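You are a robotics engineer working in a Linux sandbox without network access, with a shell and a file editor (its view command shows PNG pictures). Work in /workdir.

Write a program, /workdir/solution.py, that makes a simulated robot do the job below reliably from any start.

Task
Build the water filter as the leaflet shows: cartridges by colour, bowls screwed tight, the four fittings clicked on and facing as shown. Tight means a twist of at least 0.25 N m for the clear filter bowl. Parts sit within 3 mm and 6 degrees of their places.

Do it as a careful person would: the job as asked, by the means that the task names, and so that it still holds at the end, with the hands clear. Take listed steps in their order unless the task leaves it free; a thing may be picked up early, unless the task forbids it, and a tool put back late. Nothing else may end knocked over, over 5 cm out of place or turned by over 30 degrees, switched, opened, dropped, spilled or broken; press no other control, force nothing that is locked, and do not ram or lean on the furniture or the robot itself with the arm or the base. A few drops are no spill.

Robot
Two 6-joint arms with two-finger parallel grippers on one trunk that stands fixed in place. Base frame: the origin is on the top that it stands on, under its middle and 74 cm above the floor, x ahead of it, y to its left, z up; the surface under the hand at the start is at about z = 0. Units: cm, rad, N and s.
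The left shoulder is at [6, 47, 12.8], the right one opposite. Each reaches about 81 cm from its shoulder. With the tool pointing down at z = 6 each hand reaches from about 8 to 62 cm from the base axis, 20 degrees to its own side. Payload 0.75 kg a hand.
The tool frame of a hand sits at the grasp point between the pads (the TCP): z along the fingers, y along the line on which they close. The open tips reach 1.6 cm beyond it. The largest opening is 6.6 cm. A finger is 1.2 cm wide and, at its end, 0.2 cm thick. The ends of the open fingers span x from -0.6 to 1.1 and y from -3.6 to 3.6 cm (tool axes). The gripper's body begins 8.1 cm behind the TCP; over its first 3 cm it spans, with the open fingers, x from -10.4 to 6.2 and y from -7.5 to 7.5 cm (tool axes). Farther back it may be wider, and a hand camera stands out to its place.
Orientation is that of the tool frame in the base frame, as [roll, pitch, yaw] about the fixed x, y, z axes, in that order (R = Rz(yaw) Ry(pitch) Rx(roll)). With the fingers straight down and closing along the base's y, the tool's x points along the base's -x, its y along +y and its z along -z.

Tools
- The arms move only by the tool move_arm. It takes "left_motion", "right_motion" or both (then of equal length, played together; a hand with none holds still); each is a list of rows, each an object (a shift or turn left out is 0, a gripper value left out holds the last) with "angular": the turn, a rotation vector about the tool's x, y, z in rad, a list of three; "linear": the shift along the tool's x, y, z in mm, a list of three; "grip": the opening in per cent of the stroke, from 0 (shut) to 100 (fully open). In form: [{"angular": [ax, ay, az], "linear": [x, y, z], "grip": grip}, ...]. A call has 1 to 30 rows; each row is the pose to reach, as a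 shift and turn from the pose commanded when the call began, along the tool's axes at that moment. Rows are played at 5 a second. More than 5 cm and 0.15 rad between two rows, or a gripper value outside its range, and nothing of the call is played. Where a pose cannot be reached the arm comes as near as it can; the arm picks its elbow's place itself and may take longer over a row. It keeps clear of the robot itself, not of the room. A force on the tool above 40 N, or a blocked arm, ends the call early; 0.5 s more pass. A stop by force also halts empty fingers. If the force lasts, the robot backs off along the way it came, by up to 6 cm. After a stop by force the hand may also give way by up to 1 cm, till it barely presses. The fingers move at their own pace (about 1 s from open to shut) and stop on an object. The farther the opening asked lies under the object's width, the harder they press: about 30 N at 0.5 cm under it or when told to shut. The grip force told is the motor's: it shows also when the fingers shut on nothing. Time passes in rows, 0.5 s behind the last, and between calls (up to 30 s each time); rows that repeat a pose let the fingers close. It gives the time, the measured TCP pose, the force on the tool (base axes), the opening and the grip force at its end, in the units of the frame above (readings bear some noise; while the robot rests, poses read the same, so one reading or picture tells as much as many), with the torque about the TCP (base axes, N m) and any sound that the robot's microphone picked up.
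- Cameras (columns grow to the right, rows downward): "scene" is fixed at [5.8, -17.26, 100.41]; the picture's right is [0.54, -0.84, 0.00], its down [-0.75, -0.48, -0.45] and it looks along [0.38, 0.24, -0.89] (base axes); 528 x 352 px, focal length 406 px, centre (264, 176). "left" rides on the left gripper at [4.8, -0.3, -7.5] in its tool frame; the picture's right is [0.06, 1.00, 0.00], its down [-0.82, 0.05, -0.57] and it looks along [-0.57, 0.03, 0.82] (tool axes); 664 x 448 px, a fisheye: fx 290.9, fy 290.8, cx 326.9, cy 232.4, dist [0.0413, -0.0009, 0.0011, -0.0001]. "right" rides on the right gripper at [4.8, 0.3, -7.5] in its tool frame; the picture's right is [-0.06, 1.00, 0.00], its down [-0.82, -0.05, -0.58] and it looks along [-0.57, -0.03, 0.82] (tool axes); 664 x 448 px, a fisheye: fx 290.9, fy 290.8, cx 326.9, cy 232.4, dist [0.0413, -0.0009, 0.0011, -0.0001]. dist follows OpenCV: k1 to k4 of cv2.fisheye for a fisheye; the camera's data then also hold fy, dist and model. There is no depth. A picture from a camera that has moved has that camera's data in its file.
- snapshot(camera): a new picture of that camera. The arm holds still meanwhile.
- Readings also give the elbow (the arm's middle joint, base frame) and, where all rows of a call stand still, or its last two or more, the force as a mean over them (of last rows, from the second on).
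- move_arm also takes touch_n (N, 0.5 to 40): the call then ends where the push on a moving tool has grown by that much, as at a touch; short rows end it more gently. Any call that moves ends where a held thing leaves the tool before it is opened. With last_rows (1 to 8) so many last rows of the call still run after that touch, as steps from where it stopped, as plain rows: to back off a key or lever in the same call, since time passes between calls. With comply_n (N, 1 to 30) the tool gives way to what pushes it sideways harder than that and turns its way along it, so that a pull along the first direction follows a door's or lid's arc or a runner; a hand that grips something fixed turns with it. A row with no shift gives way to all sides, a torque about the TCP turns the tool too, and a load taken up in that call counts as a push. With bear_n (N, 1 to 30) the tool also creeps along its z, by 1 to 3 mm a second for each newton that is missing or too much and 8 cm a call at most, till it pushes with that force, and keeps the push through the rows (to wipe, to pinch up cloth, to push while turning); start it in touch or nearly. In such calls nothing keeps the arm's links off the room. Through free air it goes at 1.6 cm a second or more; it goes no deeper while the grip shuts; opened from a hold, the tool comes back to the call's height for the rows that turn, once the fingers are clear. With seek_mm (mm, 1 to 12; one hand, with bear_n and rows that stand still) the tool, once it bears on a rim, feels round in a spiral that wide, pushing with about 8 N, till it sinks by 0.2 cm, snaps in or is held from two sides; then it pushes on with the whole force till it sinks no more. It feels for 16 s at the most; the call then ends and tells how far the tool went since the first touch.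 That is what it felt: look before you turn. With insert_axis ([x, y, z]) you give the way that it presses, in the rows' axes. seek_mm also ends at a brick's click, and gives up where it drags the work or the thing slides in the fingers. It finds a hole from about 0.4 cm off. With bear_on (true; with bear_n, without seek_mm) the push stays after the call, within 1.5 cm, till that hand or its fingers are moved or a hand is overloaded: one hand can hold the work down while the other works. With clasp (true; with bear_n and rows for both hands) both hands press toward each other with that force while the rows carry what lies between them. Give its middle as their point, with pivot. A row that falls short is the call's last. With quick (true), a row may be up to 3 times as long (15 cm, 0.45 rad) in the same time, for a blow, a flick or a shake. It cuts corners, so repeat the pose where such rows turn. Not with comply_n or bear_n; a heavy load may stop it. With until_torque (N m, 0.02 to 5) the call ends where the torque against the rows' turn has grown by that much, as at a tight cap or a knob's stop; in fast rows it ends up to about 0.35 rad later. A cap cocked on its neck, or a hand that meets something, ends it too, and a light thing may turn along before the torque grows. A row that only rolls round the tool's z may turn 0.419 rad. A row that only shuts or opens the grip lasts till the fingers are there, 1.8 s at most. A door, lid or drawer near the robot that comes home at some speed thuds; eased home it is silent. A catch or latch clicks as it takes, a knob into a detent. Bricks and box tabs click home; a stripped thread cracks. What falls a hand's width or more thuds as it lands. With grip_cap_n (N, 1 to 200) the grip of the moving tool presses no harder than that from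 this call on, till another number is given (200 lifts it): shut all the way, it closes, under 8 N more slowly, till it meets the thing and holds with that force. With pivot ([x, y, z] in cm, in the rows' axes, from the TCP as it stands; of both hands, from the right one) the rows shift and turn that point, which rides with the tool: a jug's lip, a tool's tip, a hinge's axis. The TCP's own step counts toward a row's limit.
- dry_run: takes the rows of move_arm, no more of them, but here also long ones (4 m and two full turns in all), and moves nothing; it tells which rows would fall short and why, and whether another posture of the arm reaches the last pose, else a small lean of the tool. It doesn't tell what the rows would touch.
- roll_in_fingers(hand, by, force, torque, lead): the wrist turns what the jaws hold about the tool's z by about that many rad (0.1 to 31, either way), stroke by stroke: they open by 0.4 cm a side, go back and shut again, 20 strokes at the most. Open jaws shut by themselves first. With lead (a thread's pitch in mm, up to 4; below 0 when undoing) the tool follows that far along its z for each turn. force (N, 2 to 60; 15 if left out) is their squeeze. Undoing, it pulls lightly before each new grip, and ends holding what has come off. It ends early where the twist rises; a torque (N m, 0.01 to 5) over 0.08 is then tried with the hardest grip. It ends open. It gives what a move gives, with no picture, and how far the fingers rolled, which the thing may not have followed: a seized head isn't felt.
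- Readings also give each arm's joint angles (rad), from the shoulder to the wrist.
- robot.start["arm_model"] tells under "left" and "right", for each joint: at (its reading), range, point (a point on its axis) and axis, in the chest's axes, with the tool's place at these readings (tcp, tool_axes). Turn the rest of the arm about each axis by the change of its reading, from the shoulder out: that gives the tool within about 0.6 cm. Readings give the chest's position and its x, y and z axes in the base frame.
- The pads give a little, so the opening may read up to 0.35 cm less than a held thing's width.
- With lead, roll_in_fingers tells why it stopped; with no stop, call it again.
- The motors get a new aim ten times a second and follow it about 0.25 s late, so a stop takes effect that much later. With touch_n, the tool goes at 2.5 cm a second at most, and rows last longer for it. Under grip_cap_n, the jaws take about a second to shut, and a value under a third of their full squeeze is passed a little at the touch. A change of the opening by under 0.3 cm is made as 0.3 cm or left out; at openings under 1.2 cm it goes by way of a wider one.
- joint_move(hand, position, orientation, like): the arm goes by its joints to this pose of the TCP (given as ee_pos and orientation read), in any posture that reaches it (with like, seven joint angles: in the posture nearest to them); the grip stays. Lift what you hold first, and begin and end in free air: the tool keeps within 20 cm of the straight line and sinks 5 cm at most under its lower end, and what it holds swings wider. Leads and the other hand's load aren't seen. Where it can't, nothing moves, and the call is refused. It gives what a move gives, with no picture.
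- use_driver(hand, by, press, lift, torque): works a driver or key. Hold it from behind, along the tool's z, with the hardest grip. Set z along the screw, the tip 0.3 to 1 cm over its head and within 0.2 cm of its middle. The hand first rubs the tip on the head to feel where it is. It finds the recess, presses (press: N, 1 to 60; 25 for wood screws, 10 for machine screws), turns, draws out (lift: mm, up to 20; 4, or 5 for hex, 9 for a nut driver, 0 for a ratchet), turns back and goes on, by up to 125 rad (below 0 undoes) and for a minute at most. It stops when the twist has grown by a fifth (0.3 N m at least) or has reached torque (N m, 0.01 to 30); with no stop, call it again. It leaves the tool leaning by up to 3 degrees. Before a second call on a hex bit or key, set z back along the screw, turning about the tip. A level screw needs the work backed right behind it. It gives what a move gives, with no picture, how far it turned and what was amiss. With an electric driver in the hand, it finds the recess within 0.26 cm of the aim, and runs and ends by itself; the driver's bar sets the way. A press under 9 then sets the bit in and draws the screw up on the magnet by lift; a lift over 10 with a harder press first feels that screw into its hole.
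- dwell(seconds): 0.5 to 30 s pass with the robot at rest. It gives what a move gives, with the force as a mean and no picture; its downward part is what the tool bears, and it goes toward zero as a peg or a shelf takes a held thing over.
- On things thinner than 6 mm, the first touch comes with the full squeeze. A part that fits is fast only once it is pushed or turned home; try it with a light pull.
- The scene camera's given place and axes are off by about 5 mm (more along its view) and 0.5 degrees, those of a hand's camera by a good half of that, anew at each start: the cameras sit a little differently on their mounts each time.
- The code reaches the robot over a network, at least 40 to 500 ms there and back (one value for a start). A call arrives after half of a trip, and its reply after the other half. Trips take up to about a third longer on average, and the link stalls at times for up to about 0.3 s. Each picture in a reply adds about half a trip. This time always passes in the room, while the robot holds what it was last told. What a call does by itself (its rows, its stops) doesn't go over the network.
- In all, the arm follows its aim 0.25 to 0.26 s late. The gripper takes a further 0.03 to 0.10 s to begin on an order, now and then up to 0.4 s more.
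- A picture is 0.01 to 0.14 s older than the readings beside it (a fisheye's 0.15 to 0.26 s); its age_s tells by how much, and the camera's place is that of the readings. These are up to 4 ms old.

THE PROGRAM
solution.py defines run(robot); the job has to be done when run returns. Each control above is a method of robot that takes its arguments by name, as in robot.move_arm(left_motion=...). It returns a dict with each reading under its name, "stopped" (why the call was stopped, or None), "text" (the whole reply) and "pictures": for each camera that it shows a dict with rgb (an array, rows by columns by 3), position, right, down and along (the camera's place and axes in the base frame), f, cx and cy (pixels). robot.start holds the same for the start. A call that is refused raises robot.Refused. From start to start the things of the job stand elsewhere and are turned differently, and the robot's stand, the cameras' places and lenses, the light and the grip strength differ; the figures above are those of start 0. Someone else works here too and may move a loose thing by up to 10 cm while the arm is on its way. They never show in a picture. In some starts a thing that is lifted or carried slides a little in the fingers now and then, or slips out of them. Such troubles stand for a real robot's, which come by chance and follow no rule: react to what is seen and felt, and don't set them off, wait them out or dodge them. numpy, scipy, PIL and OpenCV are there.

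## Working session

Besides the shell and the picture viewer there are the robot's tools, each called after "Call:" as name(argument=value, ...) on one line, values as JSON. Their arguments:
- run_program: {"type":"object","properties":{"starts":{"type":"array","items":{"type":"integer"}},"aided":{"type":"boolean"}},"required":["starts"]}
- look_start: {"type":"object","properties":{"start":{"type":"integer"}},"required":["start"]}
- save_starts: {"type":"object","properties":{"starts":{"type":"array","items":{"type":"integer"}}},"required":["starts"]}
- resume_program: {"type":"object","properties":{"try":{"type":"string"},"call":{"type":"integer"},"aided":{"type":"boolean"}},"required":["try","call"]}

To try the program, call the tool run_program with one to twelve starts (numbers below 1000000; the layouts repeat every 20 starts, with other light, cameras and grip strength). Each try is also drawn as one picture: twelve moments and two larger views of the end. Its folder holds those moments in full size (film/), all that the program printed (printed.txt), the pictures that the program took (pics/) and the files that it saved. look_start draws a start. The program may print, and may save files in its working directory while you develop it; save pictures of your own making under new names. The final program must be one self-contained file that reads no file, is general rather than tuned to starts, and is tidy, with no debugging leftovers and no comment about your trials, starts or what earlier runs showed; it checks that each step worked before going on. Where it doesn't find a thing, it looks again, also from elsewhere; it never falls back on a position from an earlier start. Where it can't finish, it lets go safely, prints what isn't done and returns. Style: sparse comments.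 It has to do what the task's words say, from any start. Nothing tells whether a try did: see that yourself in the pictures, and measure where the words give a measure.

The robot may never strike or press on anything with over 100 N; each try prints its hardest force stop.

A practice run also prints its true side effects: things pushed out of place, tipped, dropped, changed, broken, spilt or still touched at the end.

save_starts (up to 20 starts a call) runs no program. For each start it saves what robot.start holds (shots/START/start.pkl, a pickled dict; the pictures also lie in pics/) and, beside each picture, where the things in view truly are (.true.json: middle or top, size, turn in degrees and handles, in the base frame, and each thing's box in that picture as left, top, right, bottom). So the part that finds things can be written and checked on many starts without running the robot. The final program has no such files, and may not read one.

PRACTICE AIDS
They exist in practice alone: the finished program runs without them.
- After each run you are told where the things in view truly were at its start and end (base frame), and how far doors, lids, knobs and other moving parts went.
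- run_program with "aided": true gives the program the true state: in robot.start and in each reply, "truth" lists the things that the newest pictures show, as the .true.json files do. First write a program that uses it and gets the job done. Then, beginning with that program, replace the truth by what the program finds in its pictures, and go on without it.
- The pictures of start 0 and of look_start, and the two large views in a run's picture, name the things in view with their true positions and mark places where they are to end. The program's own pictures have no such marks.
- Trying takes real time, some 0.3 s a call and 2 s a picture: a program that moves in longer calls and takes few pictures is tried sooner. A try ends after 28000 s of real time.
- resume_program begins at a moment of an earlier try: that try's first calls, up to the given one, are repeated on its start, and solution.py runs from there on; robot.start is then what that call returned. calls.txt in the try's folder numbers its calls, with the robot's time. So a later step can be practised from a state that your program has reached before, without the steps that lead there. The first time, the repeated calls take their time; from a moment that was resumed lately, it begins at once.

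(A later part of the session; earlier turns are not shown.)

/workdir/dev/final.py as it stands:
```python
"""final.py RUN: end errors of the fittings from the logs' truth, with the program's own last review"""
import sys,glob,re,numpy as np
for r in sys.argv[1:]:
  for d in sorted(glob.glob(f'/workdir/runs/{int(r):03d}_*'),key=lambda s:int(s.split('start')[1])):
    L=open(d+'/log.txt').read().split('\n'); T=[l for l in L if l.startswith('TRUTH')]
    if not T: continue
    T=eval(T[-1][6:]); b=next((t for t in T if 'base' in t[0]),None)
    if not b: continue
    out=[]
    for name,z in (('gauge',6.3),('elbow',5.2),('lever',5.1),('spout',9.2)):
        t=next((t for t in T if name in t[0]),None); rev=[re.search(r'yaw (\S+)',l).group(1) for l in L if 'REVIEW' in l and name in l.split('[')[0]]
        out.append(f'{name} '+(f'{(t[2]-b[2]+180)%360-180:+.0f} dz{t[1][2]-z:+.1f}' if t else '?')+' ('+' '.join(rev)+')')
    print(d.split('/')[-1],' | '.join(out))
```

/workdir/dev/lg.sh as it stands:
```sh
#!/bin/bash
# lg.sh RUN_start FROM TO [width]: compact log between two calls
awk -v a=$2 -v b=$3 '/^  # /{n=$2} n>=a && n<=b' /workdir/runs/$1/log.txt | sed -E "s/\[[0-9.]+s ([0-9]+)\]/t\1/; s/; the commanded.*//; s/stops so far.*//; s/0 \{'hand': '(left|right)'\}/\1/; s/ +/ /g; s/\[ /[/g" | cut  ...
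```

Call:
run_program(starts=[0,1,2,3,4,5,6,7], aided=true)

```text
start 0: the program ran to its end; ended at 508 s after 216 calls; force stops 0; side effects: none; picture: runs/034_start0/film.png
truly, at the start (base frame, cm): water filter base middle [40.4, -2.5, 3.3], turned -89.0 degrees; red seal ring middle [26.7, 30.7, 2.0], turned -89.0 degrees; yellow filter cartridge middle [43.3, 23.6, 4.9], turned -89.0 degrees; blue end plug middle [35.2, 30.9, 2.3], turned -89.0 degrees; red seal ring middle [26.8, 23.2, 2.0], turned -89.0 degrees; black filter cartridge middle [43.2, 31.1, 4.9], turned -89.0 degrees; blue end plug middle [35.3, 23.4, 2.3], turned -89.0 degrees; red seal ring middle [27.0, 15.7, 2.0], turned -89.0 degrees; green filter cartridge middle [43.5, 16.1, 4.9], turned -89.0 degrees; blue end plug middle [35.5, 15.9, 2.3], turned -89.0 degrees; clear filter bowl middle [43.8, -22.4, 5.8], turned -89.0 degrees; clear filter bowl middle [44.1, -32.4, 5.8], turned -89.0 degrees; clear filter bowl middle [35.1, -36.1, 5.8], turned -89.0 degrees; grey inlet elbow middle [27.2, 6.0, 2.6], turned -89.0 degrees; filter gauge middle [27.4, -3.8, 3.7], turned -89.0 degrees; red filter lever middle [27.7, -12.3, 2.5], turned -89.0 degrees
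truly, at the end (base frame, cm): water filter base middle [40.4, -2.5, 3.3], turned -89.0 degrees; red seal ring middle [26.7, 30.7, 2.0], turned -89.0 degrees; yellow filter cartridge middle [43.3, 23.6, 4.9], turned -89.0 degrees; blue end plug middle [35.2, 30.9, 2.3], turned -89.0 degrees; red seal ring middle [26.8, 23.2, 2.0], turned -89.0 degrees; black filter cartridge middle [43.2, 31.1, 4.9], turned -89.0 degrees; blue end plug middle [35.3, 23.4, 2.3], turned -89.0 degrees; red seal ring middle [27.0, 15.7, 2.0], turned -89.0 degrees; green filter cartridge middle [43.5, 16.1, 4.9], turned -89.0 degrees; blue end plug middle [35.5, 15.9, 2.3], turned -89.0 degrees; clear filter bowl middle [43.0, -11.0, 8.8], turned 102.0 degrees; clear filter bowl middle [44.1, -32.4, 5.8], turned -89.0 degrees; clear filter bowl middle [35.1, -36.1, 5.8], turned -89.0 degrees; grey inlet elbow middle [27.2, 6.0, 2.6], turned -89.0 degrees; filter gauge middle [27.4, -3.8, 3.7], turned -89.0 degrees; red filter lever middle [34.9, -6.9, 5.1], turned -90.0 degrees
calls 216 pics 59 real 1117

start 1: the program ran to its end; ended at 485 s after 224 calls; force stops 0; side effects: none; picture: runs/034_start1/film.png
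truly, at the start (base frame, cm): water filter base middle [34.7, -2.5, 3.3], turned -93.0 degrees; red seal ring middle [23.5, 31.6, 2.0], turned -93.0 degrees; yellow filter cartridge middle [39.6, 23.3, 4.9], turned -93.0 degrees; blue end plug middle [32.0, 31.2, 2.3], turned -93.0 degrees; red seal ring middle [23.1, 24.2, 2.0], turned -93.0 degrees; black filter cartridge middle [40.0, 30.8, 4.9], turned -93.0 degrees; blue end plug middle [31.6, 23.7, 2.3], turned -93.0 degrees; red seal ring middle [22.7, 16.7, 2.0], turned -93.0 degrees; green filter cartridge middle [39.2, 15.8, 4.9], turned -93.0 degrees; blue end plug middle [31.2, 16.2, 2.3], turned -93.0 degrees; clear filter bowl middle [36.7, -22.6, 5.8], turned -93.0 degrees; clear filter bowl middle [36.2, -32.6, 5.8], turned -93.0 degrees; clear filter bowl middle [27.0, -35.6, 5.8], turned -93.0 degrees; grey inlet elbow middle [22.2, 7.0, 2.6], turned -93.0 degrees; filter gauge middle [21.7, -2.8, 3.7], turned -93.0 degrees; red filter lever middle [21.4, -11.3, 2.5], turned -93.0 degrees
truly, at the end (base frame, cm): water filter base middle [34.7, -2.5, 3.3], turned -93.0 degrees; red seal ring middle [23.5, 31.7, 2.0], turned -93.0 degrees; yellow filter cartridge middle [39.6, 23.3, 4.9], turned -93.0 degrees; blue end plug middle [32.0, 31.2, 2.3], turned -93.0 degrees; red seal ring middle [23.1, 24.2, 2.0], turned -93.0 degrees; black filter cartridge middle [40.0, 30.8, 4.9], turned -93.0 degrees; blue end plug middle [31.6, 23.7, 2.3], turned -93.0 degrees; red seal ring middle [22.7, 16.7, 2.0], turned -93.0 degrees; green filter cartridge middle [39.2, 15.8, 4.9], turned -93.0 degrees; blue end plug middle [31.2, 16.2, 2.3], turned -93.0 degrees; clear filter bowl middle [36.7,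 -11.2, 8.8], turned 97.0 degrees; clear filter bowl middle [36.2, -32.6, 5.8], turned -93.0 degrees; clear filter bowl middle [27.0, -35.6, 5.8], turned -93.0 degrees; grey inlet elbow middle [22.2, 7.0, 2.6], turned -93.0 degrees; filter gauge middle [21.7, -2.8, 3.7], turned -93.0 degrees; red filter lever middle [28.9, -6.5, 5.1], turned -92.0 degrees
calls 224 pics 61 real 1137

start 2: the program ran to its end; ended at 558 s after 255 calls; force stops 0; side effects: none; picture: runs/034_start2/film.png
truly, at the start (base frame, cm): water filter base middle [39.8, -0.6, 3.3], turned -88.0 degrees; red seal ring middle [25.8, 32.6, 2.0], turned -88.0 degrees; yellow filter cartridge middle [42.5, 25.5, 4.9], turned -88.0 degrees; blue end plug middle [34.3, 32.8, 2.3], turned -88.0 degrees; red seal ring middle [26.0, 25.1, 2.0], turned -88.0 degrees; black filter cartridge middle [42.3, 33.0, 4.9], turned -88.0 degrees; blue end plug middle [34.5, 25.3, 2.3], turned -88.0 degrees; red seal ring middle [26.3, 17.6, 2.0], turned -88.0 degrees; green filter cartridge middle [42.7, 18.0, 4.9], turned -88.0 degrees; blue end plug middle [34.7, 17.8, 2.3], turned -88.0 degrees; clear filter bowl middle [43.3, -20.5, 5.8], turned -88.0 degrees; clear filter bowl middle [43.6, -30.5, 5.8], turned -88.0 degrees; clear filter bowl middle [34.7, -34.2, 5.8], turned -88.0 degrees; grey inlet elbow middle [26.5, 7.9, 2.6], turned -88.0 degrees; filter gauge middle [26.8, -1.9, 3.7], turned -88.0 degrees; red filter lever middle [27.1, -10.4, 2.5], turned -88.0 degrees
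truly, at the end (base frame, cm): water filter base middle [39.8, -0.5, 3.3], turned -88.0 degrees; red seal ring middle [25.8, 32.6, 2.0], turned -88.0 degrees; yellow filter cartridge middle [42.5, 25.5, 4.9], turned -88.0 degrees; blue end plug middle [34.3, 32.8, 2.3], turned -88.0 degrees; red seal ring middle [26.1, 25.1, 2.0], turned -88.0 degrees; black filter cartridge middle [42.3, 33.0, 4.9], turned -88.0 degrees; blue end plug middle [34.5, 25.3, 2.3], turned -88.0 degrees; red seal ring middle [26.3, 17.6, 2.0], turned -88.0 degrees; green filter cartridge middle [42.7, 18.0, 4.9], turned -88.0 degrees; blue end plug middle [34.8, 17.8, 2.3], turned -88.0 degrees; clear filter bowl middle [42.4, -9.1, 8.8], turned 87.0 degrees; clear filter bowl middle [43.6, -30.5, 5.8], turned -88.0 degrees; clear filter bowl middle [34.7, -34.2, 5.8], turned -88.0 degrees; grey inlet elbow middle [26.5, 7.9, 2.6], turned -88.0 degrees; filter gauge middle [26.8, -1.9, 3.7], turned -88.0 degrees; red filter lever middle [34.3, -5.0, 5.1], turned -90.0 degrees
calls 255 pics 64 real 1340

start 3: the program ran to its end; ended at 556 s after 250 calls; force stops 0; side effects: none; picture: runs/034_start3/film.png
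truly, at the start (base frame, cm): water filter base middle [34.3, -3.6, 3.3], turned -90.0 degrees; red seal ring middle [21.4, 30.0, 2.0], turned -90.0 degrees; yellow filter cartridge middle [37.8, 22.4, 4.9], turned -90.0 degrees; blue end plug middle [29.9, 29.9, 2.3], turned -90.0 degrees; red seal ring middle [21.3, 22.5, 2.0], turned -90.0 degrees; black filter cartridge middle [37.9, 29.9, 4.9], turned -90.0 degrees; blue end plug middle [29.8, 22.4, 2.3], turned -90.0 degrees; red seal ring middle [21.3, 15.0, 2.0], turned -90.0 degrees; green filter cartridge middle [37.8, 14.9, 4.9], turned -90.0 degrees; blue end plug middle [29.8, 14.9, 2.3], turned -90.0 degrees; clear filter bowl middle [37.3, -23.6, 5.8], turned -90.0 degrees; clear filter bowl middle [37.3, -33.6, 5.8], turned -90.0 degrees; clear filter bowl middle [28.3, -37.1, 5.8], turned -90.0 degrees; grey inlet elbow middle [21.3, 5.3, 2.6], turned -90.0 degrees; filter gauge middle [21.3, -4.5, 3.7], turned -90.0 degrees; red filter lever middle [21.4, -13.0, 2.5], turned -90.0 degrees
truly, at the end (base frame, cm): water filter base middle [34.3, -3.6, 3.3], turned -90.0 degrees; red seal ring middle [21.4, 30.0, 2.0], turned -90.0 degrees; yellow filter cartridge middle [37.8, 22.4, 4.9], turned -90.0 degrees; blue end plug middle [29.9, 29.9, 2.3], turned -90.0 degrees; red seal ring middle [21.3, 22.5, 2.0], turned -90.0 degrees; black filter cartridge middle [37.9, 29.9, 4.9], turned -90.0 degrees; blue end plug middle [29.8, 22.4, 2.3], turned -90.0 degrees; red seal ring middle [21.3, 15.0, 2.0], turned -90.0 degrees; green filter cartridge middle [37.8, 14.9, 4.9], turned -90.0 degrees; blue end plug middle [29.8, 14.9, 2.3], turned -90.0 degrees; clear filter bowl middle [36.7,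 -12.2, 8.8], turned 90.0 degrees; clear filter bowl middle [37.3, -33.6, 5.8], turned -90.0 degrees; clear filter bowl middle [28.3, -37.1, 5.8], turned -90.0 degrees; grey inlet elbow middle [21.3, 5.3, 2.6], turned -90.0 degrees; filter gauge middle [21.3, -4.5, 3.7], turned -90.0 degrees; red filter lever middle [28.7, -7.9, 5.1], turned -91.0 degrees
Trying again: the spout is not seen in the hand.
calls 250 pics 68 real 1196

start 4: the program ran to its end; ended at 504 s after 220 calls; force stops 0; side effects: none; picture: runs/034_start4/film.png
truly, at the start (base frame, cm): water filter base middle [39.9, 0.3, 3.3], turned -92.0 degrees; red seal ring middle [28.1, 34.2, 2.0], turned -92.0 degrees; yellow filter cartridge middle [44.3, 26.1, 4.9], turned -92.0 degrees; blue end plug middle [36.6, 33.9, 2.3], turned -92.0 degrees; red seal ring middle [27.8, 26.7, 2.0], turned -92.0 degrees; black filter cartridge middle [44.6, 33.6, 4.9], turned -92.0 degrees; blue end plug middle [36.3, 26.4, 2.3], turned -92.0 degrees; red seal ring middle [27.5, 19.2, 2.0], turned -92.0 degrees; green filter cartridge middle [44.0, 18.6, 4.9], turned -92.0 degrees; blue end plug middle [36.0, 18.9, 2.3], turned -92.0 degrees; clear filter bowl middle [42.2, -19.8, 5.8], turned -92.0 degrees; clear filter bowl middle [41.9, -29.8, 5.8], turned -92.0 degrees; clear filter bowl middle [32.7, -33.0, 5.8], turned -92.0 degrees; grey inlet elbow middle [27.2, 9.5, 2.6], turned -92.0 degrees; filter gauge middle [26.9, -0.3, 3.7], turned -92.0 degrees; red filter lever middle [26.7, -8.8, 2.5], turned -92.0 degrees
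truly, at the end (base frame, cm): water filter base middle [39.9, 0.3, 3.3], turned -92.0 degrees; red seal ring middle [28.1, 34.2, 2.0], turned -92.0 degrees; yellow filter cartridge middle [44.3, 26.1, 4.9], turned -92.0 degrees; blue end plug middle [36.6, 33.9, 2.3], turned -92.0 degrees; red seal ring middle [27.8, 26.7, 2.0], turned -92.0 degrees; black filter cartridge middle [44.6, 33.6, 4.9], turned -92.0 degrees; blue end plug middle [36.3, 26.4, 2.3], turned -92.0 degrees; red seal ring middle [27.5, 19.2, 2.0], turned -92.0 degrees; green filter cartridge middle [44.0, 18.6, 4.9], turned -92.0 degrees; blue end plug middle [36.0, 18.9, 2.3], turned -92.0 degrees; clear filter bowl middle [42.0, -8.4, 8.8], turned 99.0 degrees; clear filter bowl middle [41.9, -29.8, 5.8], turned -92.0 degrees; clear filter bowl middle [32.7, -33.0, 5.8], turned -92.0 degrees; grey inlet elbow middle [27.2, 9.5, 2.6], turned -92.0 degrees; filter gauge middle [26.9, -0.3, 3.7], turned -92.0 degrees; red filter lever middle [34.2, -3.9, 5.1], turned -90.0 degrees
calls 220 pics 59 real 1140

start 5: the program ran to its end; ended at 456 s after 212 calls; force stops 0; side effects: none; picture: runs/034_start5/film.png
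truly, at the start (base frame, cm): water filter base middle [35.9, -3.4, 3.3], turned -89.0 degrees; red seal ring middle [22.0, 29.7, 2.0], turned -89.0 degrees; yellow filter cartridge middle [38.7, 22.6, 4.9], turned -89.0 degrees; blue end plug middle [30.5, 29.9, 2.3], turned -89.0 degrees; red seal ring middle [22.2, 22.2, 2.0], turned -89.0 degrees; black filter cartridge middle [38.5, 30.1, 4.9], turned -89.0 degrees; blue end plug middle [30.7, 22.4, 2.3], turned -89.0 degrees; red seal ring middle [22.4, 14.7, 2.0], turned -89.0 degrees; green filter cartridge middle [38.9, 15.1, 4.9], turned -89.0 degrees; blue end plug middle [30.9, 14.9, 2.3], turned -89.0 degrees; clear filter bowl middle [39.4, -23.4, 5.8], turned -89.0 degrees; clear filter bowl middle [39.6, -33.4, 5.8], turned -89.0 degrees; clear filter bowl middle [30.7, -37.1, 5.8], turned -89.0 degrees; grey inlet elbow middle [22.7, 5.0, 2.6], turned -89.0 degrees; filter gauge middle [22.9, -4.8, 3.7], turned -89.0 degrees; red filter lever middle [23.2, -13.3, 2.5], turned -89.0 degrees
truly, at the end (base frame, cm): water filter base middle [35.9, -3.4, 3.3], turned -89.0 degrees; red seal ring middle [22.0, 29.7, 2.0], turned -89.0 degrees; yellow filter cartridge middle [38.7, 22.6, 4.9], turned -89.0 degrees; blue end plug middle [30.5, 29.9, 2.3], turned -89.0 degrees; red seal ring middle [22.2, 22.2, 2.0], turned -89.0 degrees; black filter cartridge middle [38.5, 30.1, 4.9], turned -89.0 degrees; blue end plug middle [30.7, 22.4, 2.3], turned -89.0 degrees; red seal ring middle [22.4, 14.7, 2.0], turned -89.0 degrees; green filter cartridge middle [38.9, 15.1, 4.9], turned -89.0 degrees; blue end plug middle [30.9, 14.9, 2.3], turned -89.0 degrees; clear filter bowl middle [38.5,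 -12.0, 8.8], turned 90.0 degrees; clear filter bowl middle [39.6, -33.4, 5.8], turned -89.0 degrees; clear filter bowl middle [30.7, -37.1, 5.8], turned -89.0 degrees; grey inlet elbow middle [22.7, 5.0, 2.6], turned -89.0 degrees; filter gauge middle [22.9, -4.8, 3.7], turned -89.0 degrees; red filter lever middle [30.4, -7.9, 5.1], turned -89.0 degrees
calls 212 pics 58 real 1019

start 6: the program ran to its end; ended at 481 s after 211 calls; force stops 0; side effects: none; picture: runs/034_start6/film.png
truly, at the start (base frame, cm): water filter base middle [39.8, -0.4, 3.3], turned -91.0 degrees; red seal ring middle [27.7, 33.5, 2.0], turned -91.0 degrees; yellow filter cartridge middle [44.0, 25.6, 4.9], turned -91.0 degrees; blue end plug middle [36.2, 33.3, 2.3], turned -91.0 degrees; red seal ring middle [27.5, 26.0, 2.0], turned -91.0 degrees; black filter cartridge middle [44.2, 33.1, 4.9], turned -91.0 degrees; blue end plug middle [36.0, 25.8, 2.3], turned -91.0 degrees; red seal ring middle [27.3, 18.5, 2.0], turned -91.0 degrees; green filter cartridge middle [43.8, 18.1, 4.9], turned -91.0 degrees; blue end plug middle [35.8, 18.3, 2.3], turned -91.0 degrees; clear filter bowl middle [42.3, -20.4, 5.8], turned -91.0 degrees; clear filter bowl middle [42.1, -30.4, 5.8], turned -91.0 degrees; clear filter bowl middle [33.0, -33.7, 5.8], turned -91.0 degrees; grey inlet elbow middle [27.1, 8.8, 2.6], turned -91.0 degrees; filter gauge middle [26.8, -1.0, 3.7], turned -91.0 degrees; red filter lever middle [26.7, -9.5, 2.5], turned -91.0 degrees
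truly, at the end (base frame, cm): water filter base middle [39.8, -0.4, 3.3], turned -91.0 degrees; red seal ring middle [27.7, 33.5, 2.0], turned -91.0 degrees; yellow filter cartridge middle [44.0, 25.6, 4.9], turned -91.0 degrees; blue end plug middle [36.2, 33.2, 2.3], turned -91.0 degrees; red seal ring middle [27.5, 26.0, 2.0], turned -91.0 degrees; black filter cartridge middle [44.2, 33.1, 4.9], turned -91.0 degrees; blue end plug middle [36.0, 25.8, 2.3], turned -91.0 degrees; red seal ring middle [27.3, 18.5, 2.0], turned -91.0 degrees; green filter cartridge middle [43.8, 18.1, 4.9], turned -91.0 degrees; blue end plug middle [35.8, 18.3, 2.3], turned -91.0 degrees; clear filter bowl middle [42.0, -9.0, 8.8], turned 109.0 degrees; clear filter bowl middle [42.1, -30.4, 5.8], turned -91.0 degrees; clear filter bowl middle [33.0, -33.7, 5.8], turned -91.0 degrees; grey inlet elbow middle [27.1, 8.8, 2.6], turned -91.0 degrees; filter gauge middle [26.8, -1.0, 3.7], turned -91.0 degrees; red filter lever middle [34.1, -4.5, 5.1], turned -91.0 degrees
calls 211 pics 56 real 1054

start 7: the program ran to its end; ended at 432 s after 206 calls; force stops 0; side effects: none; picture: runs/034_start7/film.png
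truly, at the start (base frame, cm): water filter base middle [34.7, -3.4, 3.3], turned -88.0 degrees; red seal ring middle [20.8, 29.7, 2.0], turned -88.0 degrees; yellow filter cartridge middle [37.5, 22.7, 4.9], turned -88.0 degrees; blue end plug middle [29.3, 29.9, 2.3], turned -88.0 degrees; red seal ring middle [21.0, 22.2, 2.0], turned -88.0 degrees; black filter cartridge middle [37.3, 30.2, 4.9], turned -88.0 degrees; blue end plug middle [29.5, 22.4, 2.3], turned -88.0 degrees; red seal ring middle [21.2, 14.7, 2.0], turned -88.0 degrees; green filter cartridge middle [37.7, 15.2, 4.9], turned -88.0 degrees; blue end plug middle [29.7, 14.9, 2.3], turned -88.0 degrees; clear filter bowl middle [38.3, -23.3, 5.8], turned -88.0 degrees; clear filter bowl middle [38.6, -33.3, 5.8], turned -88.0 degrees; clear filter bowl middle [29.7, -37.1, 5.8], turned -88.0 degrees; grey inlet elbow middle [21.5, 5.0, 2.6], turned -88.0 degrees; filter gauge middle [21.8, -4.8, 3.7], turned -88.0 degrees; red filter lever middle [22.1, -13.3, 2.5], turned -88.0 degrees
truly, at the end (base frame, cm): water filter base middle [34.8, -3.4, 3.3], turned -88.0 degrees; red seal ring middle [20.8, 29.7, 2.0], turned -88.0 degrees; yellow filter cartridge middle [37.5, 22.7, 4.9], turned -88.0 degrees; blue end plug middle [29.3, 29.9, 2.3], turned -88.0 degrees; red seal ring middle [21.0, 22.2, 2.0], turned -88.0 degrees; black filter cartridge middle [37.3, 30.1, 4.9], turned -88.0 degrees; blue end plug middle [29.5, 22.4, 2.3], turned -88.0 degrees; red seal ring middle [21.2, 14.7, 2.0], turned -88.0 degrees; green filter cartridge middle [37.7, 15.2, 4.9], turned -88.0 degrees; blue end plug middle [29.7, 14.9, 2.3], turned -88.0 degrees; clear filter bowl middle [37.4,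 -12.0, 8.8], turned 77.0 degrees; clear filter bowl middle [38.6, -33.3, 5.8], turned -88.0 degrees; clear filter bowl middle [29.7, -37.1, 5.8], turned -88.0 degrees; grey inlet elbow middle [21.5, 5.0, 2.6], turned -88.0 degrees; filter gauge middle [21.8, -4.8, 3.7], turned -88.0 degrees; red filter lever middle [29.3, -7.9, 5.1], turned -87.0 degrees
calls 206 pics 56 real 973
```

```bash
cd /workdir; python3 dev/final.py 34; for s in 0 1 2 3 4 5 6 7; do echo == $s; awk '/===== spout/{f=1} f' runs/034_start$s/log.txt | grep -E "REVIEW|heard|press|PLACE|!!" | sed -E 's/ +/ /g; s/\[ /[/g; s/base \[.*//' | sed -E 's/^ # ([0-9]+).*(F \[[^]]*\]).*(heard: [a-z]*).*/\1 \2 \3/; s/press \(.*t1[0-9]+h-?[0-9]+ ([0-9]+)\).*/press \1/' | cut -c1-130 | tr '\n' ';'; echo; done; ls runs/034_start0 | grep -v -E "^(view|fits|ck)"; ls runs/034_start0/pics | tail -4
```

```text
034_start0 gauge +0 dz-2.6 () | elbow +0 dz-2.6 () | lever -1 dz+0.0 (-1.2 -1.4) | spout ? (-0.5 -1.6)
034_start1 gauge +0 dz-2.6 () | elbow +0 dz-2.6 () | lever +1 dz+0.0 (0.6 0.7) | spout ? (0.4 3.4 -1.6)
034_start2 gauge +0 dz-2.6 () | elbow +0 dz-2.6 () | lever -2 dz+0.0 (-1.8 -2.0) | spout ? (0.1 -1.0)
034_start3 gauge +0 dz-2.6 () | elbow +0 dz-2.6 () | lever -1 dz+0.0 (-1.0 -1.1) | spout ? (1.7 1.6)
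034_start4 gauge +0 dz-2.6 () | elbow +0 dz-2.6 () | lever +2 dz+0.0 (1.8 1.2) | spout ? (-1.7 -1.3)
034_start5 gauge +0 dz-2.6 () | elbow +0 dz-2.6 () | lever +0 dz+0.0 (-0.7 -0.6) | spout ? (0.6 0.6)
034_start6 gauge +0 dz-2.6 () | elbow +0 dz-2.6 () | lever +0 dz+0.0 (-0.3 -0.4) | spout ? (-0.5)
034_start7 gauge +0 dz-2.6 () | elbow +0 dz-2.6 () | lever +1 dz+0.0 (0.7 0.6) | spout ? (0.2)
== 0
168 PLACE spout[31.34 -24.51 1.02]t6h1 <9.9 right g12 lean 5 side 180 hand h-179 l5 goal [-4.41 -11.6 2.6 ]t0h-0>;196 press 3;200 REVIEW spout [-0.16 -0.01 0.19] tilt 0.8 yaw -0.5 truth None ;209 F [6.0, 3.8, -0.4] heard: snap;209 press 14;212 REVIEW spout [0.1 0.02 0.09] tilt 0.7 yaw -1.6 truth None ;
== 1
164 PLACE spout[25.22 -23.56 1.06]t6h-3 <9.8 right g12 lean 5 side 180 hand h177 l5 goal [-4.41 -11.6 2.6 ]t0h-0>;190 press 3;194 REVIEW spout [-0.29 -0.08 0.14] tilt 1.3 yaw 0.4 truth None ;203 press 14;204 press 22;205 press 30;208 REVIEW spout [-0.5 -0.47 0.15] tilt 4.5 yaw 3.4 truth None ;217 F [-0.3, -0.4, -0.2] heard: snap;217 press 14;220 REVIEW spout [0.07 0. 0.05] tilt 0.6 yaw -1.6 truth None ;
== 2
211 PLACE spout[31.48 -22.59 1.08]t6h3 <9.9 right g12 lean 5 side 180 hand h-178 l5 goal [-4.41 -11.6 2.6 ]t0h-0>;235 press 3;239 REVIEW spout [-0.26 -0.06 0.14] tilt 1.0 yaw 0.1 truth None ;248 F [3.4, 3.3, -0.5] heard: snap;248 press 14;251 REVIEW spout [0.05 -0.02 0.06] tilt 0.4 yaw -1.0 truth None ;
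== 3
171 PLACE spout[25.56 -25.38 1.03]t6h-0 <10.0 right g12 lean 5 side 180 hand h180 l5 goal [-4.41 -11.6 2.6 ]t0h-0>;!! 185 pick: Trouble the spout is not seen in the hand;193 press 3;203 PLACE spout[25.59 -25.24 1.18]t6h-2 <17.0 right g12 lean 5 side -180 hand h180 l5 goal [-4.41 -11.6 2.6 ]t0h-0>;229 press 3;233 REVIEW spout [-0.23 -0.07 0.15] tilt 1.0 yaw 1.7 truth None ;242 press 14;243 F [2.6, -0.2, 1.1] heard: snap;243 press 22;246 REVIEW spout [0.05 -0.03 0.19] tilt 0.3 yaw 1.6 truth None ;
== 4
172 PLACE spout[29.76 -21.34 1.04]t6h-2 <9.9 right g12 lean 5 side 180 hand h178 l5 goal [-4.41 -11.6 2.6 ]t0h-0>;198 press 3;202 REVIEW spout [-0.24 -0.01 0.13] tilt 1.2 yaw -1.7 truth None ;211 press 14;212 press 22;213 F [2.5, 2.5, -0.5] heard: snap;213 press 30;216 REVIEW spout [0.06 0.03 0.06] tilt 0.6 yaw -1.3 truth None ;
== 5
167 PLACE spout[27.14 -25.59 1.02]t5h0 <9.9 right g12 lean 5 side 180 hand h-179 l5 goal [-4.41 -11.6 2.6 ]t0h-0>;192 press 3;196 REVIEW spout [-0.27 -0.06 0.12] tilt 1.2 yaw 0.6 truth None ;205 F [-0.8, -1.8, 0.1] heard: snap;205 press 14;208 REVIEW spout [0.06 -0.01 0.16] tilt 0.4 yaw 0.6 truth None ;
== 6
176 PLACE spout[31.05 -21.26 1.02]t6h-1 <9.9 right g12 lean 5 side 180 hand h179 l5 goal [-4.41 -11.6 2.6 ]t0h-0>;203 F [2.9, 4.2, 0.0] heard: snap;203 press 3;207 REVIEW spout [0.06 0.01 0.14] tilt 0.6 yaw -0.5 truth None ;
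== 7
173 PLACE spout[26.7 -25.02 1.02]t6h2 <9.8 right g12 lean 5 side 180 hand h-178 l5 goal [-4.41 -11.6 2.6 ]t0h-0>;198 F [-0.5, -2.1, -0.2] heard: snap;198 press 3;202 REVIEW spout [0.06 -0.01 0.13] tilt 0.4 yaw 0.2 truth None ;
calls.txt
film
film.png
log.txt
pics
printed.txt
solution.py
250_right.json
250_right.png
254_scene.json
254_scene.png
```

```bash
cd /workdir; dev/lg.sh 034_start1 194 220 190 | grep -v "fit .* base"; dev/lg.sh 034_start3 176 187 150| grep -v "fit .* base"; python3 dev/show.py 034_start3 178 184 185 187 --crop 200 130 470 380 -s 1.2 -c 4
```

```text
 # 194 t421 snapshot right 54
 fit 194 spout 0.62 86 |x|=1.6 [-1.07 -0.64 0.62 0.13 0.71 0.08]
194 REVIEW spout [-0.29 -0.08 0.14] tilt 1.3 yaw 0.4 truth None base [35.18 -2.35 -2.57] [('water filter base', [34.7, -2.5, 3.3], -93.0, 0)]
194 advance (spout[29.96 -13.8 3.74]t1h-2 [-4.41 -11.6 2.6 ]t0h-0) -> False
 # 195 t423 move_arm 4 [29.74, -14.45, 17.68] F [1.0, 2.0, 0.9] T [-0.15, 0.11, -0.02] o 2.78 0.1 
195 travel (right [29.67 -13.72 17.59]t175h178) -> None
 # 196 t423 snapshot right 55
196 settle ([29.67 -13.72 17.59]t175h178 0.15 [0.45 0. 1.51]) -> True
 # 197 t428 move_arm 18 [29.82, -14.47, 8.34] F [0.9, 1.0, -1.9] T [0.0, 0.05, -0.03] o 2.78 0.1 
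 # 198 t428 snapshot right 56
 # 199 t429 joint_move right [29.75, -14.44, 7.93] F [0.8, 1.6, 5.2] T [-0.15, 0.14, -0.05] o 2.78 0.1 
 # 200 t430 joint_move right [29.72, -14.44, 7.84] F [1.3, 1.6, -1.5] T [0.15, -0.03, -0.01] o 2.78 0.1 
200 settle ([29.66 -13.72 7.86]t175h178 0.06 [0.45 0. 1.51]) -> True
200 touch (spout[29.96 -13.8 3.74]t1h-2 [-4.41 -11.6 4.94] 2.70 0.01) -> (right fn)
 # 201 t433 move_arm 3 {'grip_cap_n': 6} [29.72, -14.44, 7.87] F [0.3, 0.9, -0.3] T [0.12, -0.09, 0.0] o 0.9 13.6 
 # 202 t434 move_arm 4 [29.72, -14.44, 7.89] F [0.8, 3.7, 0.0] T [-0.24, 0.17, 0.0] o 0.9 13.8 
 # 203 t437 move_arm 13 [29.79, -14.43, 7.42] F [0.2, -1.2, 0.2] T [0.36, -0.14, 0.05] o 0.9 13.2 
203 press ([29.66 -13.72 7.37]t175h177 14) -> True
 # 204 t441 move_arm 13 [29.79, -14.43, 7.42] F [0.8, -0.3, 0.6] T [0.32, -0.16, 0.0] o 0.9 13.6 
204 press ([29.66 -13.72 7.37]t175h177 22) -> True
 # 205 t444 move_arm 13 [29.79, -14.44, 7.44] F [-2.4, -2.8, 0.5] T [0.3, -0.18, 0.06] o 0.9 13.6 
205 press ([29.66 -13.72 7.37]t175h177 30) -> True
 # 206 t446 move_arm 3 {'grip_cap_n': 200} [29.8, -14.44, 7.47] F [1.3, 3.2, 0.4] T [-0.08, 0.1, -0.05] o 2.72 0.1 
 # 207 t450 move_arm 19 [29.74, -14.38, 17.59] F [1.3, 1.9, 0.6] T [-0.12, 0.12, -0.03] o 2.72 0.1 
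 # 208 t450 snapshot right 57
 fit 208 spout 0.57 77 |x|=3.6 [-1.71 -1.39 0.78 -2.11 1.53 0.72]
208 REVIEW spout [-0.5 -0.47 0.15] tilt 4.5 yaw 3.4 truth None base [35.17 -2.34 -2.56] [('water filter base', [34.7, -2.5, 3.3], -93.0, 0)]
208 push_home (spout[29.73 -14.19 3.75]t5h1 [-4.41 -11.6 2.6 ]t0h-0) -> None
208 advance (spout[29.73 -14.19 3.75]t5h1 [-4.41 -11.6 2.6 ]t0h-0) -> False
 # 209 t452 move_arm 4 [29.79, -14.35, 17.82] F [2.8, 4.6, 1.8] T [-0.15, 0.07, -0.03] o 2.72 0.1 
209 travel (right [29.67 -13.75 17.65]t175h-179) -> None
 # 210 t452 snapshot right 58
210 settle ([29.67 -13.74 17.65]t175h-179 0.15 [0.45 0. 1.51]) -> True
 # 211 t457 move_arm 18 [29.82, -14.51, 8.34] F [1.9, 2.6, 1.1] T [-0.27, 0.12, -0.02] o 2.72 0.0 
 # 212 t457 snapshot right 59
 # 213 t458 joint_move right [29.72, -14.47, 7.94] F [1.2, 2.4, 3.9] T [-0.2, 0.17, -0.04] o 2.72 0.1 
 # 214 t459 joint_move right [29.7, -14.41, 7.82] F [0.7, 2.0, -3.1] T [0.1, 0.02, -0.03] o 2.72 0.1 
214 settle ([29.67 -13.75 7.87]t175h-179 0.06 [0.45 0. 1.51]) -> True
214 touch (spout[29.73 -14.19 3.75]t5h1 [-4.41 -11.6 4.95] 2.70 0.06) -> (right fn)
 # 215 t462 move_arm 3 {'grip_cap_n': 6} [29.71, -14.43, 7.84] F [0.6, 1.4, 0.6] T [0.11, -0.06, 0.04] o 0.96 4.1 
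 # 216 t463 move_arm 4 [29.72, -14.43, 7.84] F [2.1, 3.9, 0.6] T [-0.21, 0.14, -0.03] o 0.96 4.0 
 # 217 t466 move_arm 13 [29.85, -14.43, 7.33] F [-0.3, -0.4, -0.2] T [0.18, -0.17, 0.05] o 0.96 3.7 heard: snap
217 press ([29.67 -13.71 7.37]t175h177 14) -> True
 # 218 t468 move_arm 3 {'grip_cap_n': 200} [29.81, -14.48, 7.35] F [-0.6, 0.0, -2.1] T [0.19, -0.16, 0.04] o 2.78 0.1 
 # 219 t473 move_arm 20 [29.77, -14.45, 17.6] F [0.2, 2.2, -0.1] T [-0.13, 0.1, -0.03] o 2.78 0.2 
 # 220 t473 snapshot right 60
 fit 220 spout 0.61 83 |x|=0.6 [0.3 0.07 0.14 0.32 -0.12 -0.34]
220 REVIEW spout [0.07 0. 0.05] tilt 0.6 yaw -1.6 truth None base [35.17 -2.34 -2.55] [('water filter base', [34.7, -2.5, 3.3], -93.0, 0)]
220 push_home (spout[30.31 -13.74 3.65]t1h-4 [-4.41 -11.6 2.6 ]t0h-0) -> None
220 advance (spout[30.31 -13.74 3.65]t1h-4 [-4.41 -11.6 2.6 ]t0h-0) -> False
220 advance (spout[30.31 -13.74 3.65]t1h-4 [-4.41 -11.6 2.6 ]t0h-0) -> True
CHECKPOINT end 220 clock 472.7
220 free_hands () -> None
 # 176 t410 joint_move right [24.41, -25.34, 14.51] F [3.0, 2.9, 3.1] T [0.12, 0.02, -0.02] o 2.7 0.0 
 # 177 t411 joint_move right [24.39, -25.36, 14.5] F [0.1, 0.6, -0.3] T [-0.05, -0.02, -0.02] o 2.7 0.1 
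177 settle ([24.88 -25.31 14.49]t169h178 0.20) -> True
 # 178 t416 move_arm 18 [24.53, -25.39, 5.6] F [1.1, 1.8, -0.6] T [-0.11, 0.06, -0.01] o 2.7 0.1 
 # 179 t416 snapshot right 49
 fit 179 spout 0.77 157 |x|=2.0 [0.38 0.04 1.75 0.89 -0.24 -0.28]
179 settle ([24.98 -25.3 5.74]t169h178 0.20) -> True
 # 180 t417 joint_move right [24.65, -25.41, 5.4] F [-0.3, 2.1, 5.3] T [-0.26, 0.15, -0.1] o 2.7 0.0 
 # 181 t418 joint_move right [24.66, -25.4, 5.27] F [0.7, 0.2, -3.3] T [0.22, -0.17, 0.08] o 2.7 0.1 
181 settle ([24.98 -25.3 5.29]t169h178 0.08 [0. 0. 1.]) -> True
 # 182 t420 move_arm 3 {'grip_cap_n': 200} [24.66, -25.41, 5.29] F [0.5, -0.2, -0.4] T [0.22, -0.19, 0.07] o 0.87 32.8 
 # 183 t422 move_arm 7 [24.58, -25.3, 7.72] F [4.6, 7.1, 0.6] T [-0.28, 0.12, 0.0] o 0.87 32.6 
 # 184 t422 snapshot right 50
 fit 184 spout 0.00 0 |x|=0.2 [-0.23 -0.03 -0.03 0. -0. 0. ]
 fit 184 spout 0.00 0 |x|=0.1 [-0.07 -0.02 -0.03 0. 0. 0. ]
 # 185 t422 snapshot right 51
 fit 185 spout 0.00 0 |x|=0.2 [-0.23 -0.03 -0.03 0. -0. 0. ]
 fit 185 spout 0.00 0 |x|=0.1 [-0.07 -0.02 -0.02 0. 0. 0. ]
 held [25.68 -25.22 3.74]t5h-2 hold [-0.04 -0. 4.04] lean 5.1 truth None
!! 185 pick: Trouble the spout is not seen in the hand
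 # 186 t425 move_arm 5 [24.42, -25.36, 10.66] F [1.4, 3.2, 0.0] T [-0.3, 0.19, -0.05] o 0.87 33.3 
186 travel (right [24.97 -25.3 10.79]t169h178) -> None
 # 187 t425 snapshot right 52
 fit 187 spout 0.00 0 |x|=0.2 [-0.21 0.04 -0.03 -0. -0. 0. ]
 fit 187 spout 0.00 0 |x|=0.1 [-0.06 0.02 -0.02 -0. 0. 0. ]
 held [25.59 -25.31 6.71]t5h-2 hold [-0.04 -0. 4.04] lean 5.1 truth None
```

View /workdir/v/a.png

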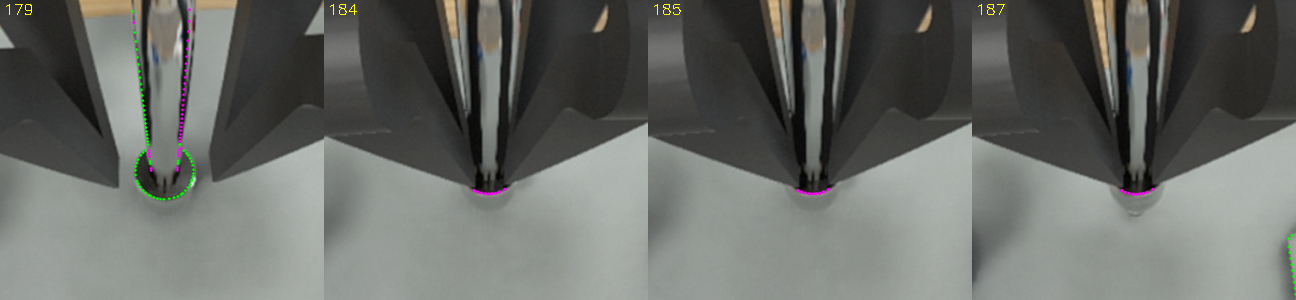

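```bash
cd /workdir; for s in 0 1 2 3 4 5; do echo == $s; awk '/===== spout/{f=1} f' runs/034_start$s/log.txt | grep -A9 "grip_cap_n': 6" | grep "  # " | grep -v -E "snapshot|cap_n': 200"| sed -E 's/\[[0-9.]+s [0-9]+\]//; s/ +/ /g' | cut -c1-150; done
```

```text
== 0
 # 207 move_arm 3 {'grip_cap_n': 6} [35.52, -13.63, 8.15] F [-0.9, -1.4, 0.9] T [0.2, -0.18, 0.0] o 0.92 13.9 
 # 208 move_arm 4 [35.51, -13.64, 8.15] F [2.3, 2.5, -0.1] T [-0.16, 0.1, -0.03] o 0.92 14.0 
 # 209 move_arm 13 [35.65, -13.68, 7.53] F [6.0, 3.8, -0.4] T [0.21, -0.07, 0.02] o 0.92 13.8 heard: snap
 # 211 move_arm 19 [35.58, -13.77, 17.83] F [-2.6, -3.9, -2.4] T [0.18, -0.25, 0.03] o 2.71 0.1 
== 1
 # 201 move_arm 3 {'grip_cap_n': 6} [29.72, -14.44, 7.87] F [0.3, 0.9, -0.3] T [0.12, -0.09, 0.0] o 0.9 13.6 
 # 202 move_arm 4 [29.72, -14.44, 7.89] F [0.8, 3.7, 0.0] T [-0.24, 0.17, 0.0] o 0.9 13.8 
 # 203 move_arm 13 [29.79, -14.43, 7.42] F [0.2, -1.2, 0.2] T [0.36, -0.14, 0.05] o 0.9 13.2 
 # 204 move_arm 13 [29.79, -14.43, 7.42] F [0.8, -0.3, 0.6] T [0.32, -0.16, 0.0] o 0.9 13.6 
 # 205 move_arm 13 [29.79, -14.44, 7.44] F [-2.4, -2.8, 0.5] T [0.3, -0.18, 0.06] o 0.9 13.6 
 # 207 move_arm 19 [29.74, -14.38, 17.59] F [1.3, 1.9, 0.6] T [-0.12, 0.12, -0.03] o 2.72 0.1 
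 # 215 move_arm 3 {'grip_cap_n': 6} [29.71, -14.43, 7.84] F [0.6, 1.4, 0.6] T [0.11, -0.06, 0.04] o 0.96 4.1 
 # 216 move_arm 4 [29.72, -14.43, 7.84] F [2.1, 3.9, 0.6] T [-0.21, 0.14, -0.03] o 0.96 4.0 
 # 217 move_arm 13 [29.85, -14.43, 7.33] F [-0.3, -0.4, -0.2] T [0.18, -0.17, 0.05] o 0.96 3.7 heard: snap
 # 219 move_arm 20 [29.77, -14.45, 17.6] F [0.2, 2.2, -0.1] T [-0.13, 0.1, -0.03] o 2.78 0.2 
== 2
 # 246 move_arm 3 {'grip_cap_n': 6} [35.24, -12.54, 8.09] F [-0.2, -0.4, 0.0] T [0.08, -0.09, -0.02] o 0.93 7.0 
 # 247 move_arm 4 [35.25, -12.53, 8.11] F [1.9, 2.5, 0.6] T [-0.21, 0.15, -0.02] o 0.93 6.4 
 # 248 move_arm 13 [35.37, -12.52, 7.51] F [3.4, 3.3, -0.5] T [-0.01, 0.02, 0.04] o 0.96 6.3 heard: snap
 # 250 move_arm 19 [35.48, -12.57, 17.74] F [1.7, 2.4, 0.1] T [0.04, -0.06, 0.05] o 2.75 0.2 
== 3
 # 240 move_arm 3 {'grip_cap_n': 6} [29.32, -15.43, 8.04] F [0.9, 1.7, 0.1] T [0.02, -0.09, -0.02] o 0.9 16.9 
 # 241 move_arm 4 [29.33, -15.44, 8.03] F [-2.2, -3.7, 0.3] T [0.24, -0.22, -0.01] o 0.9 17.0 
 # 242 move_arm 13 [29.33, -15.49, 7.47] F [1.4, -0.6, -0.2] T [0.34, -0.19, 0.0] o 0.9 17.1 
 # 243 move_arm 13 [29.48, -15.48, 7.38] F [2.6, -0.2, 1.1] T [0.2, -0.11, 0.0] o 0.9 16.4 heard: snap
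 # 245 move_arm 19 [29.08, -15.29, 17.5] F [-0.1, -1.7, -2.2] T [-0.09, -0.01, 0.0] o 2.7 0.0 
== 4
 # 209 move_arm 3 {'grip_cap_n': 6} [34.03, -10.51, 8.05] F [1.6, 2.6, -0.2] T [-0.25, 0.18, -0.01] o 0.92 13.2 
 # 210 move_arm 4 [34.04, -10.51, 8.05] F [0.0, -1.7, 0.8] T [0.26, -0.04, 0.01] o 0.92 13.2 
 # 211 move_arm 13 [34.05, -10.52, 7.67] F [-2.4, -2.9, 0.2] T [0.1, -0.21, 0.0] o 0.92 13.5 
 # 212 move_arm 13 [34.05, -10.53, 7.6] F [3.3, 4.4, 1.9] T [-0.14, 0.01, 0.01] o 0.92 13.3 
 # 213 move_arm 13 [34.18, -10.51, 7.53] F [2.5, 2.5, -0.5] T [-0.23, -0.03, 0.05] o 0.92 12.7 heard: snap
 # 215 move_arm 19 [34.1, -10.53, 17.79] F [-3.0, -3.4, -2.1] T [0.11, 0.0, 0.01] o 2.72 0.1 
== 5
 # 203 move_arm 3 {'grip_cap_n': 6} [30.83, -15.06, 8.09] F [1.7, 1.8, 1.2] T [-0.11, -0.06, 0.05] o 0.94 6.8 
 # 204 move_arm 4 [30.88, -15.11, 8.0] F [-0.3, -0.4, -0.3] T [0.2, -0.2, -0.03] o 0.94 6.3 
 # 205 move_arm 13 [30.95, -15.12, 7.52] F [-0.8, -1.8, 0.1] T [0.2, -0.25, 0.03] o 0.96 6.2 heard: snap
 # 207 move_arm 19 [30.65, -15.01, 17.8] F [-1.8, -1.4, -2.0] T [0.16, -0.14, 0.01] o 2.74 0.0 
```

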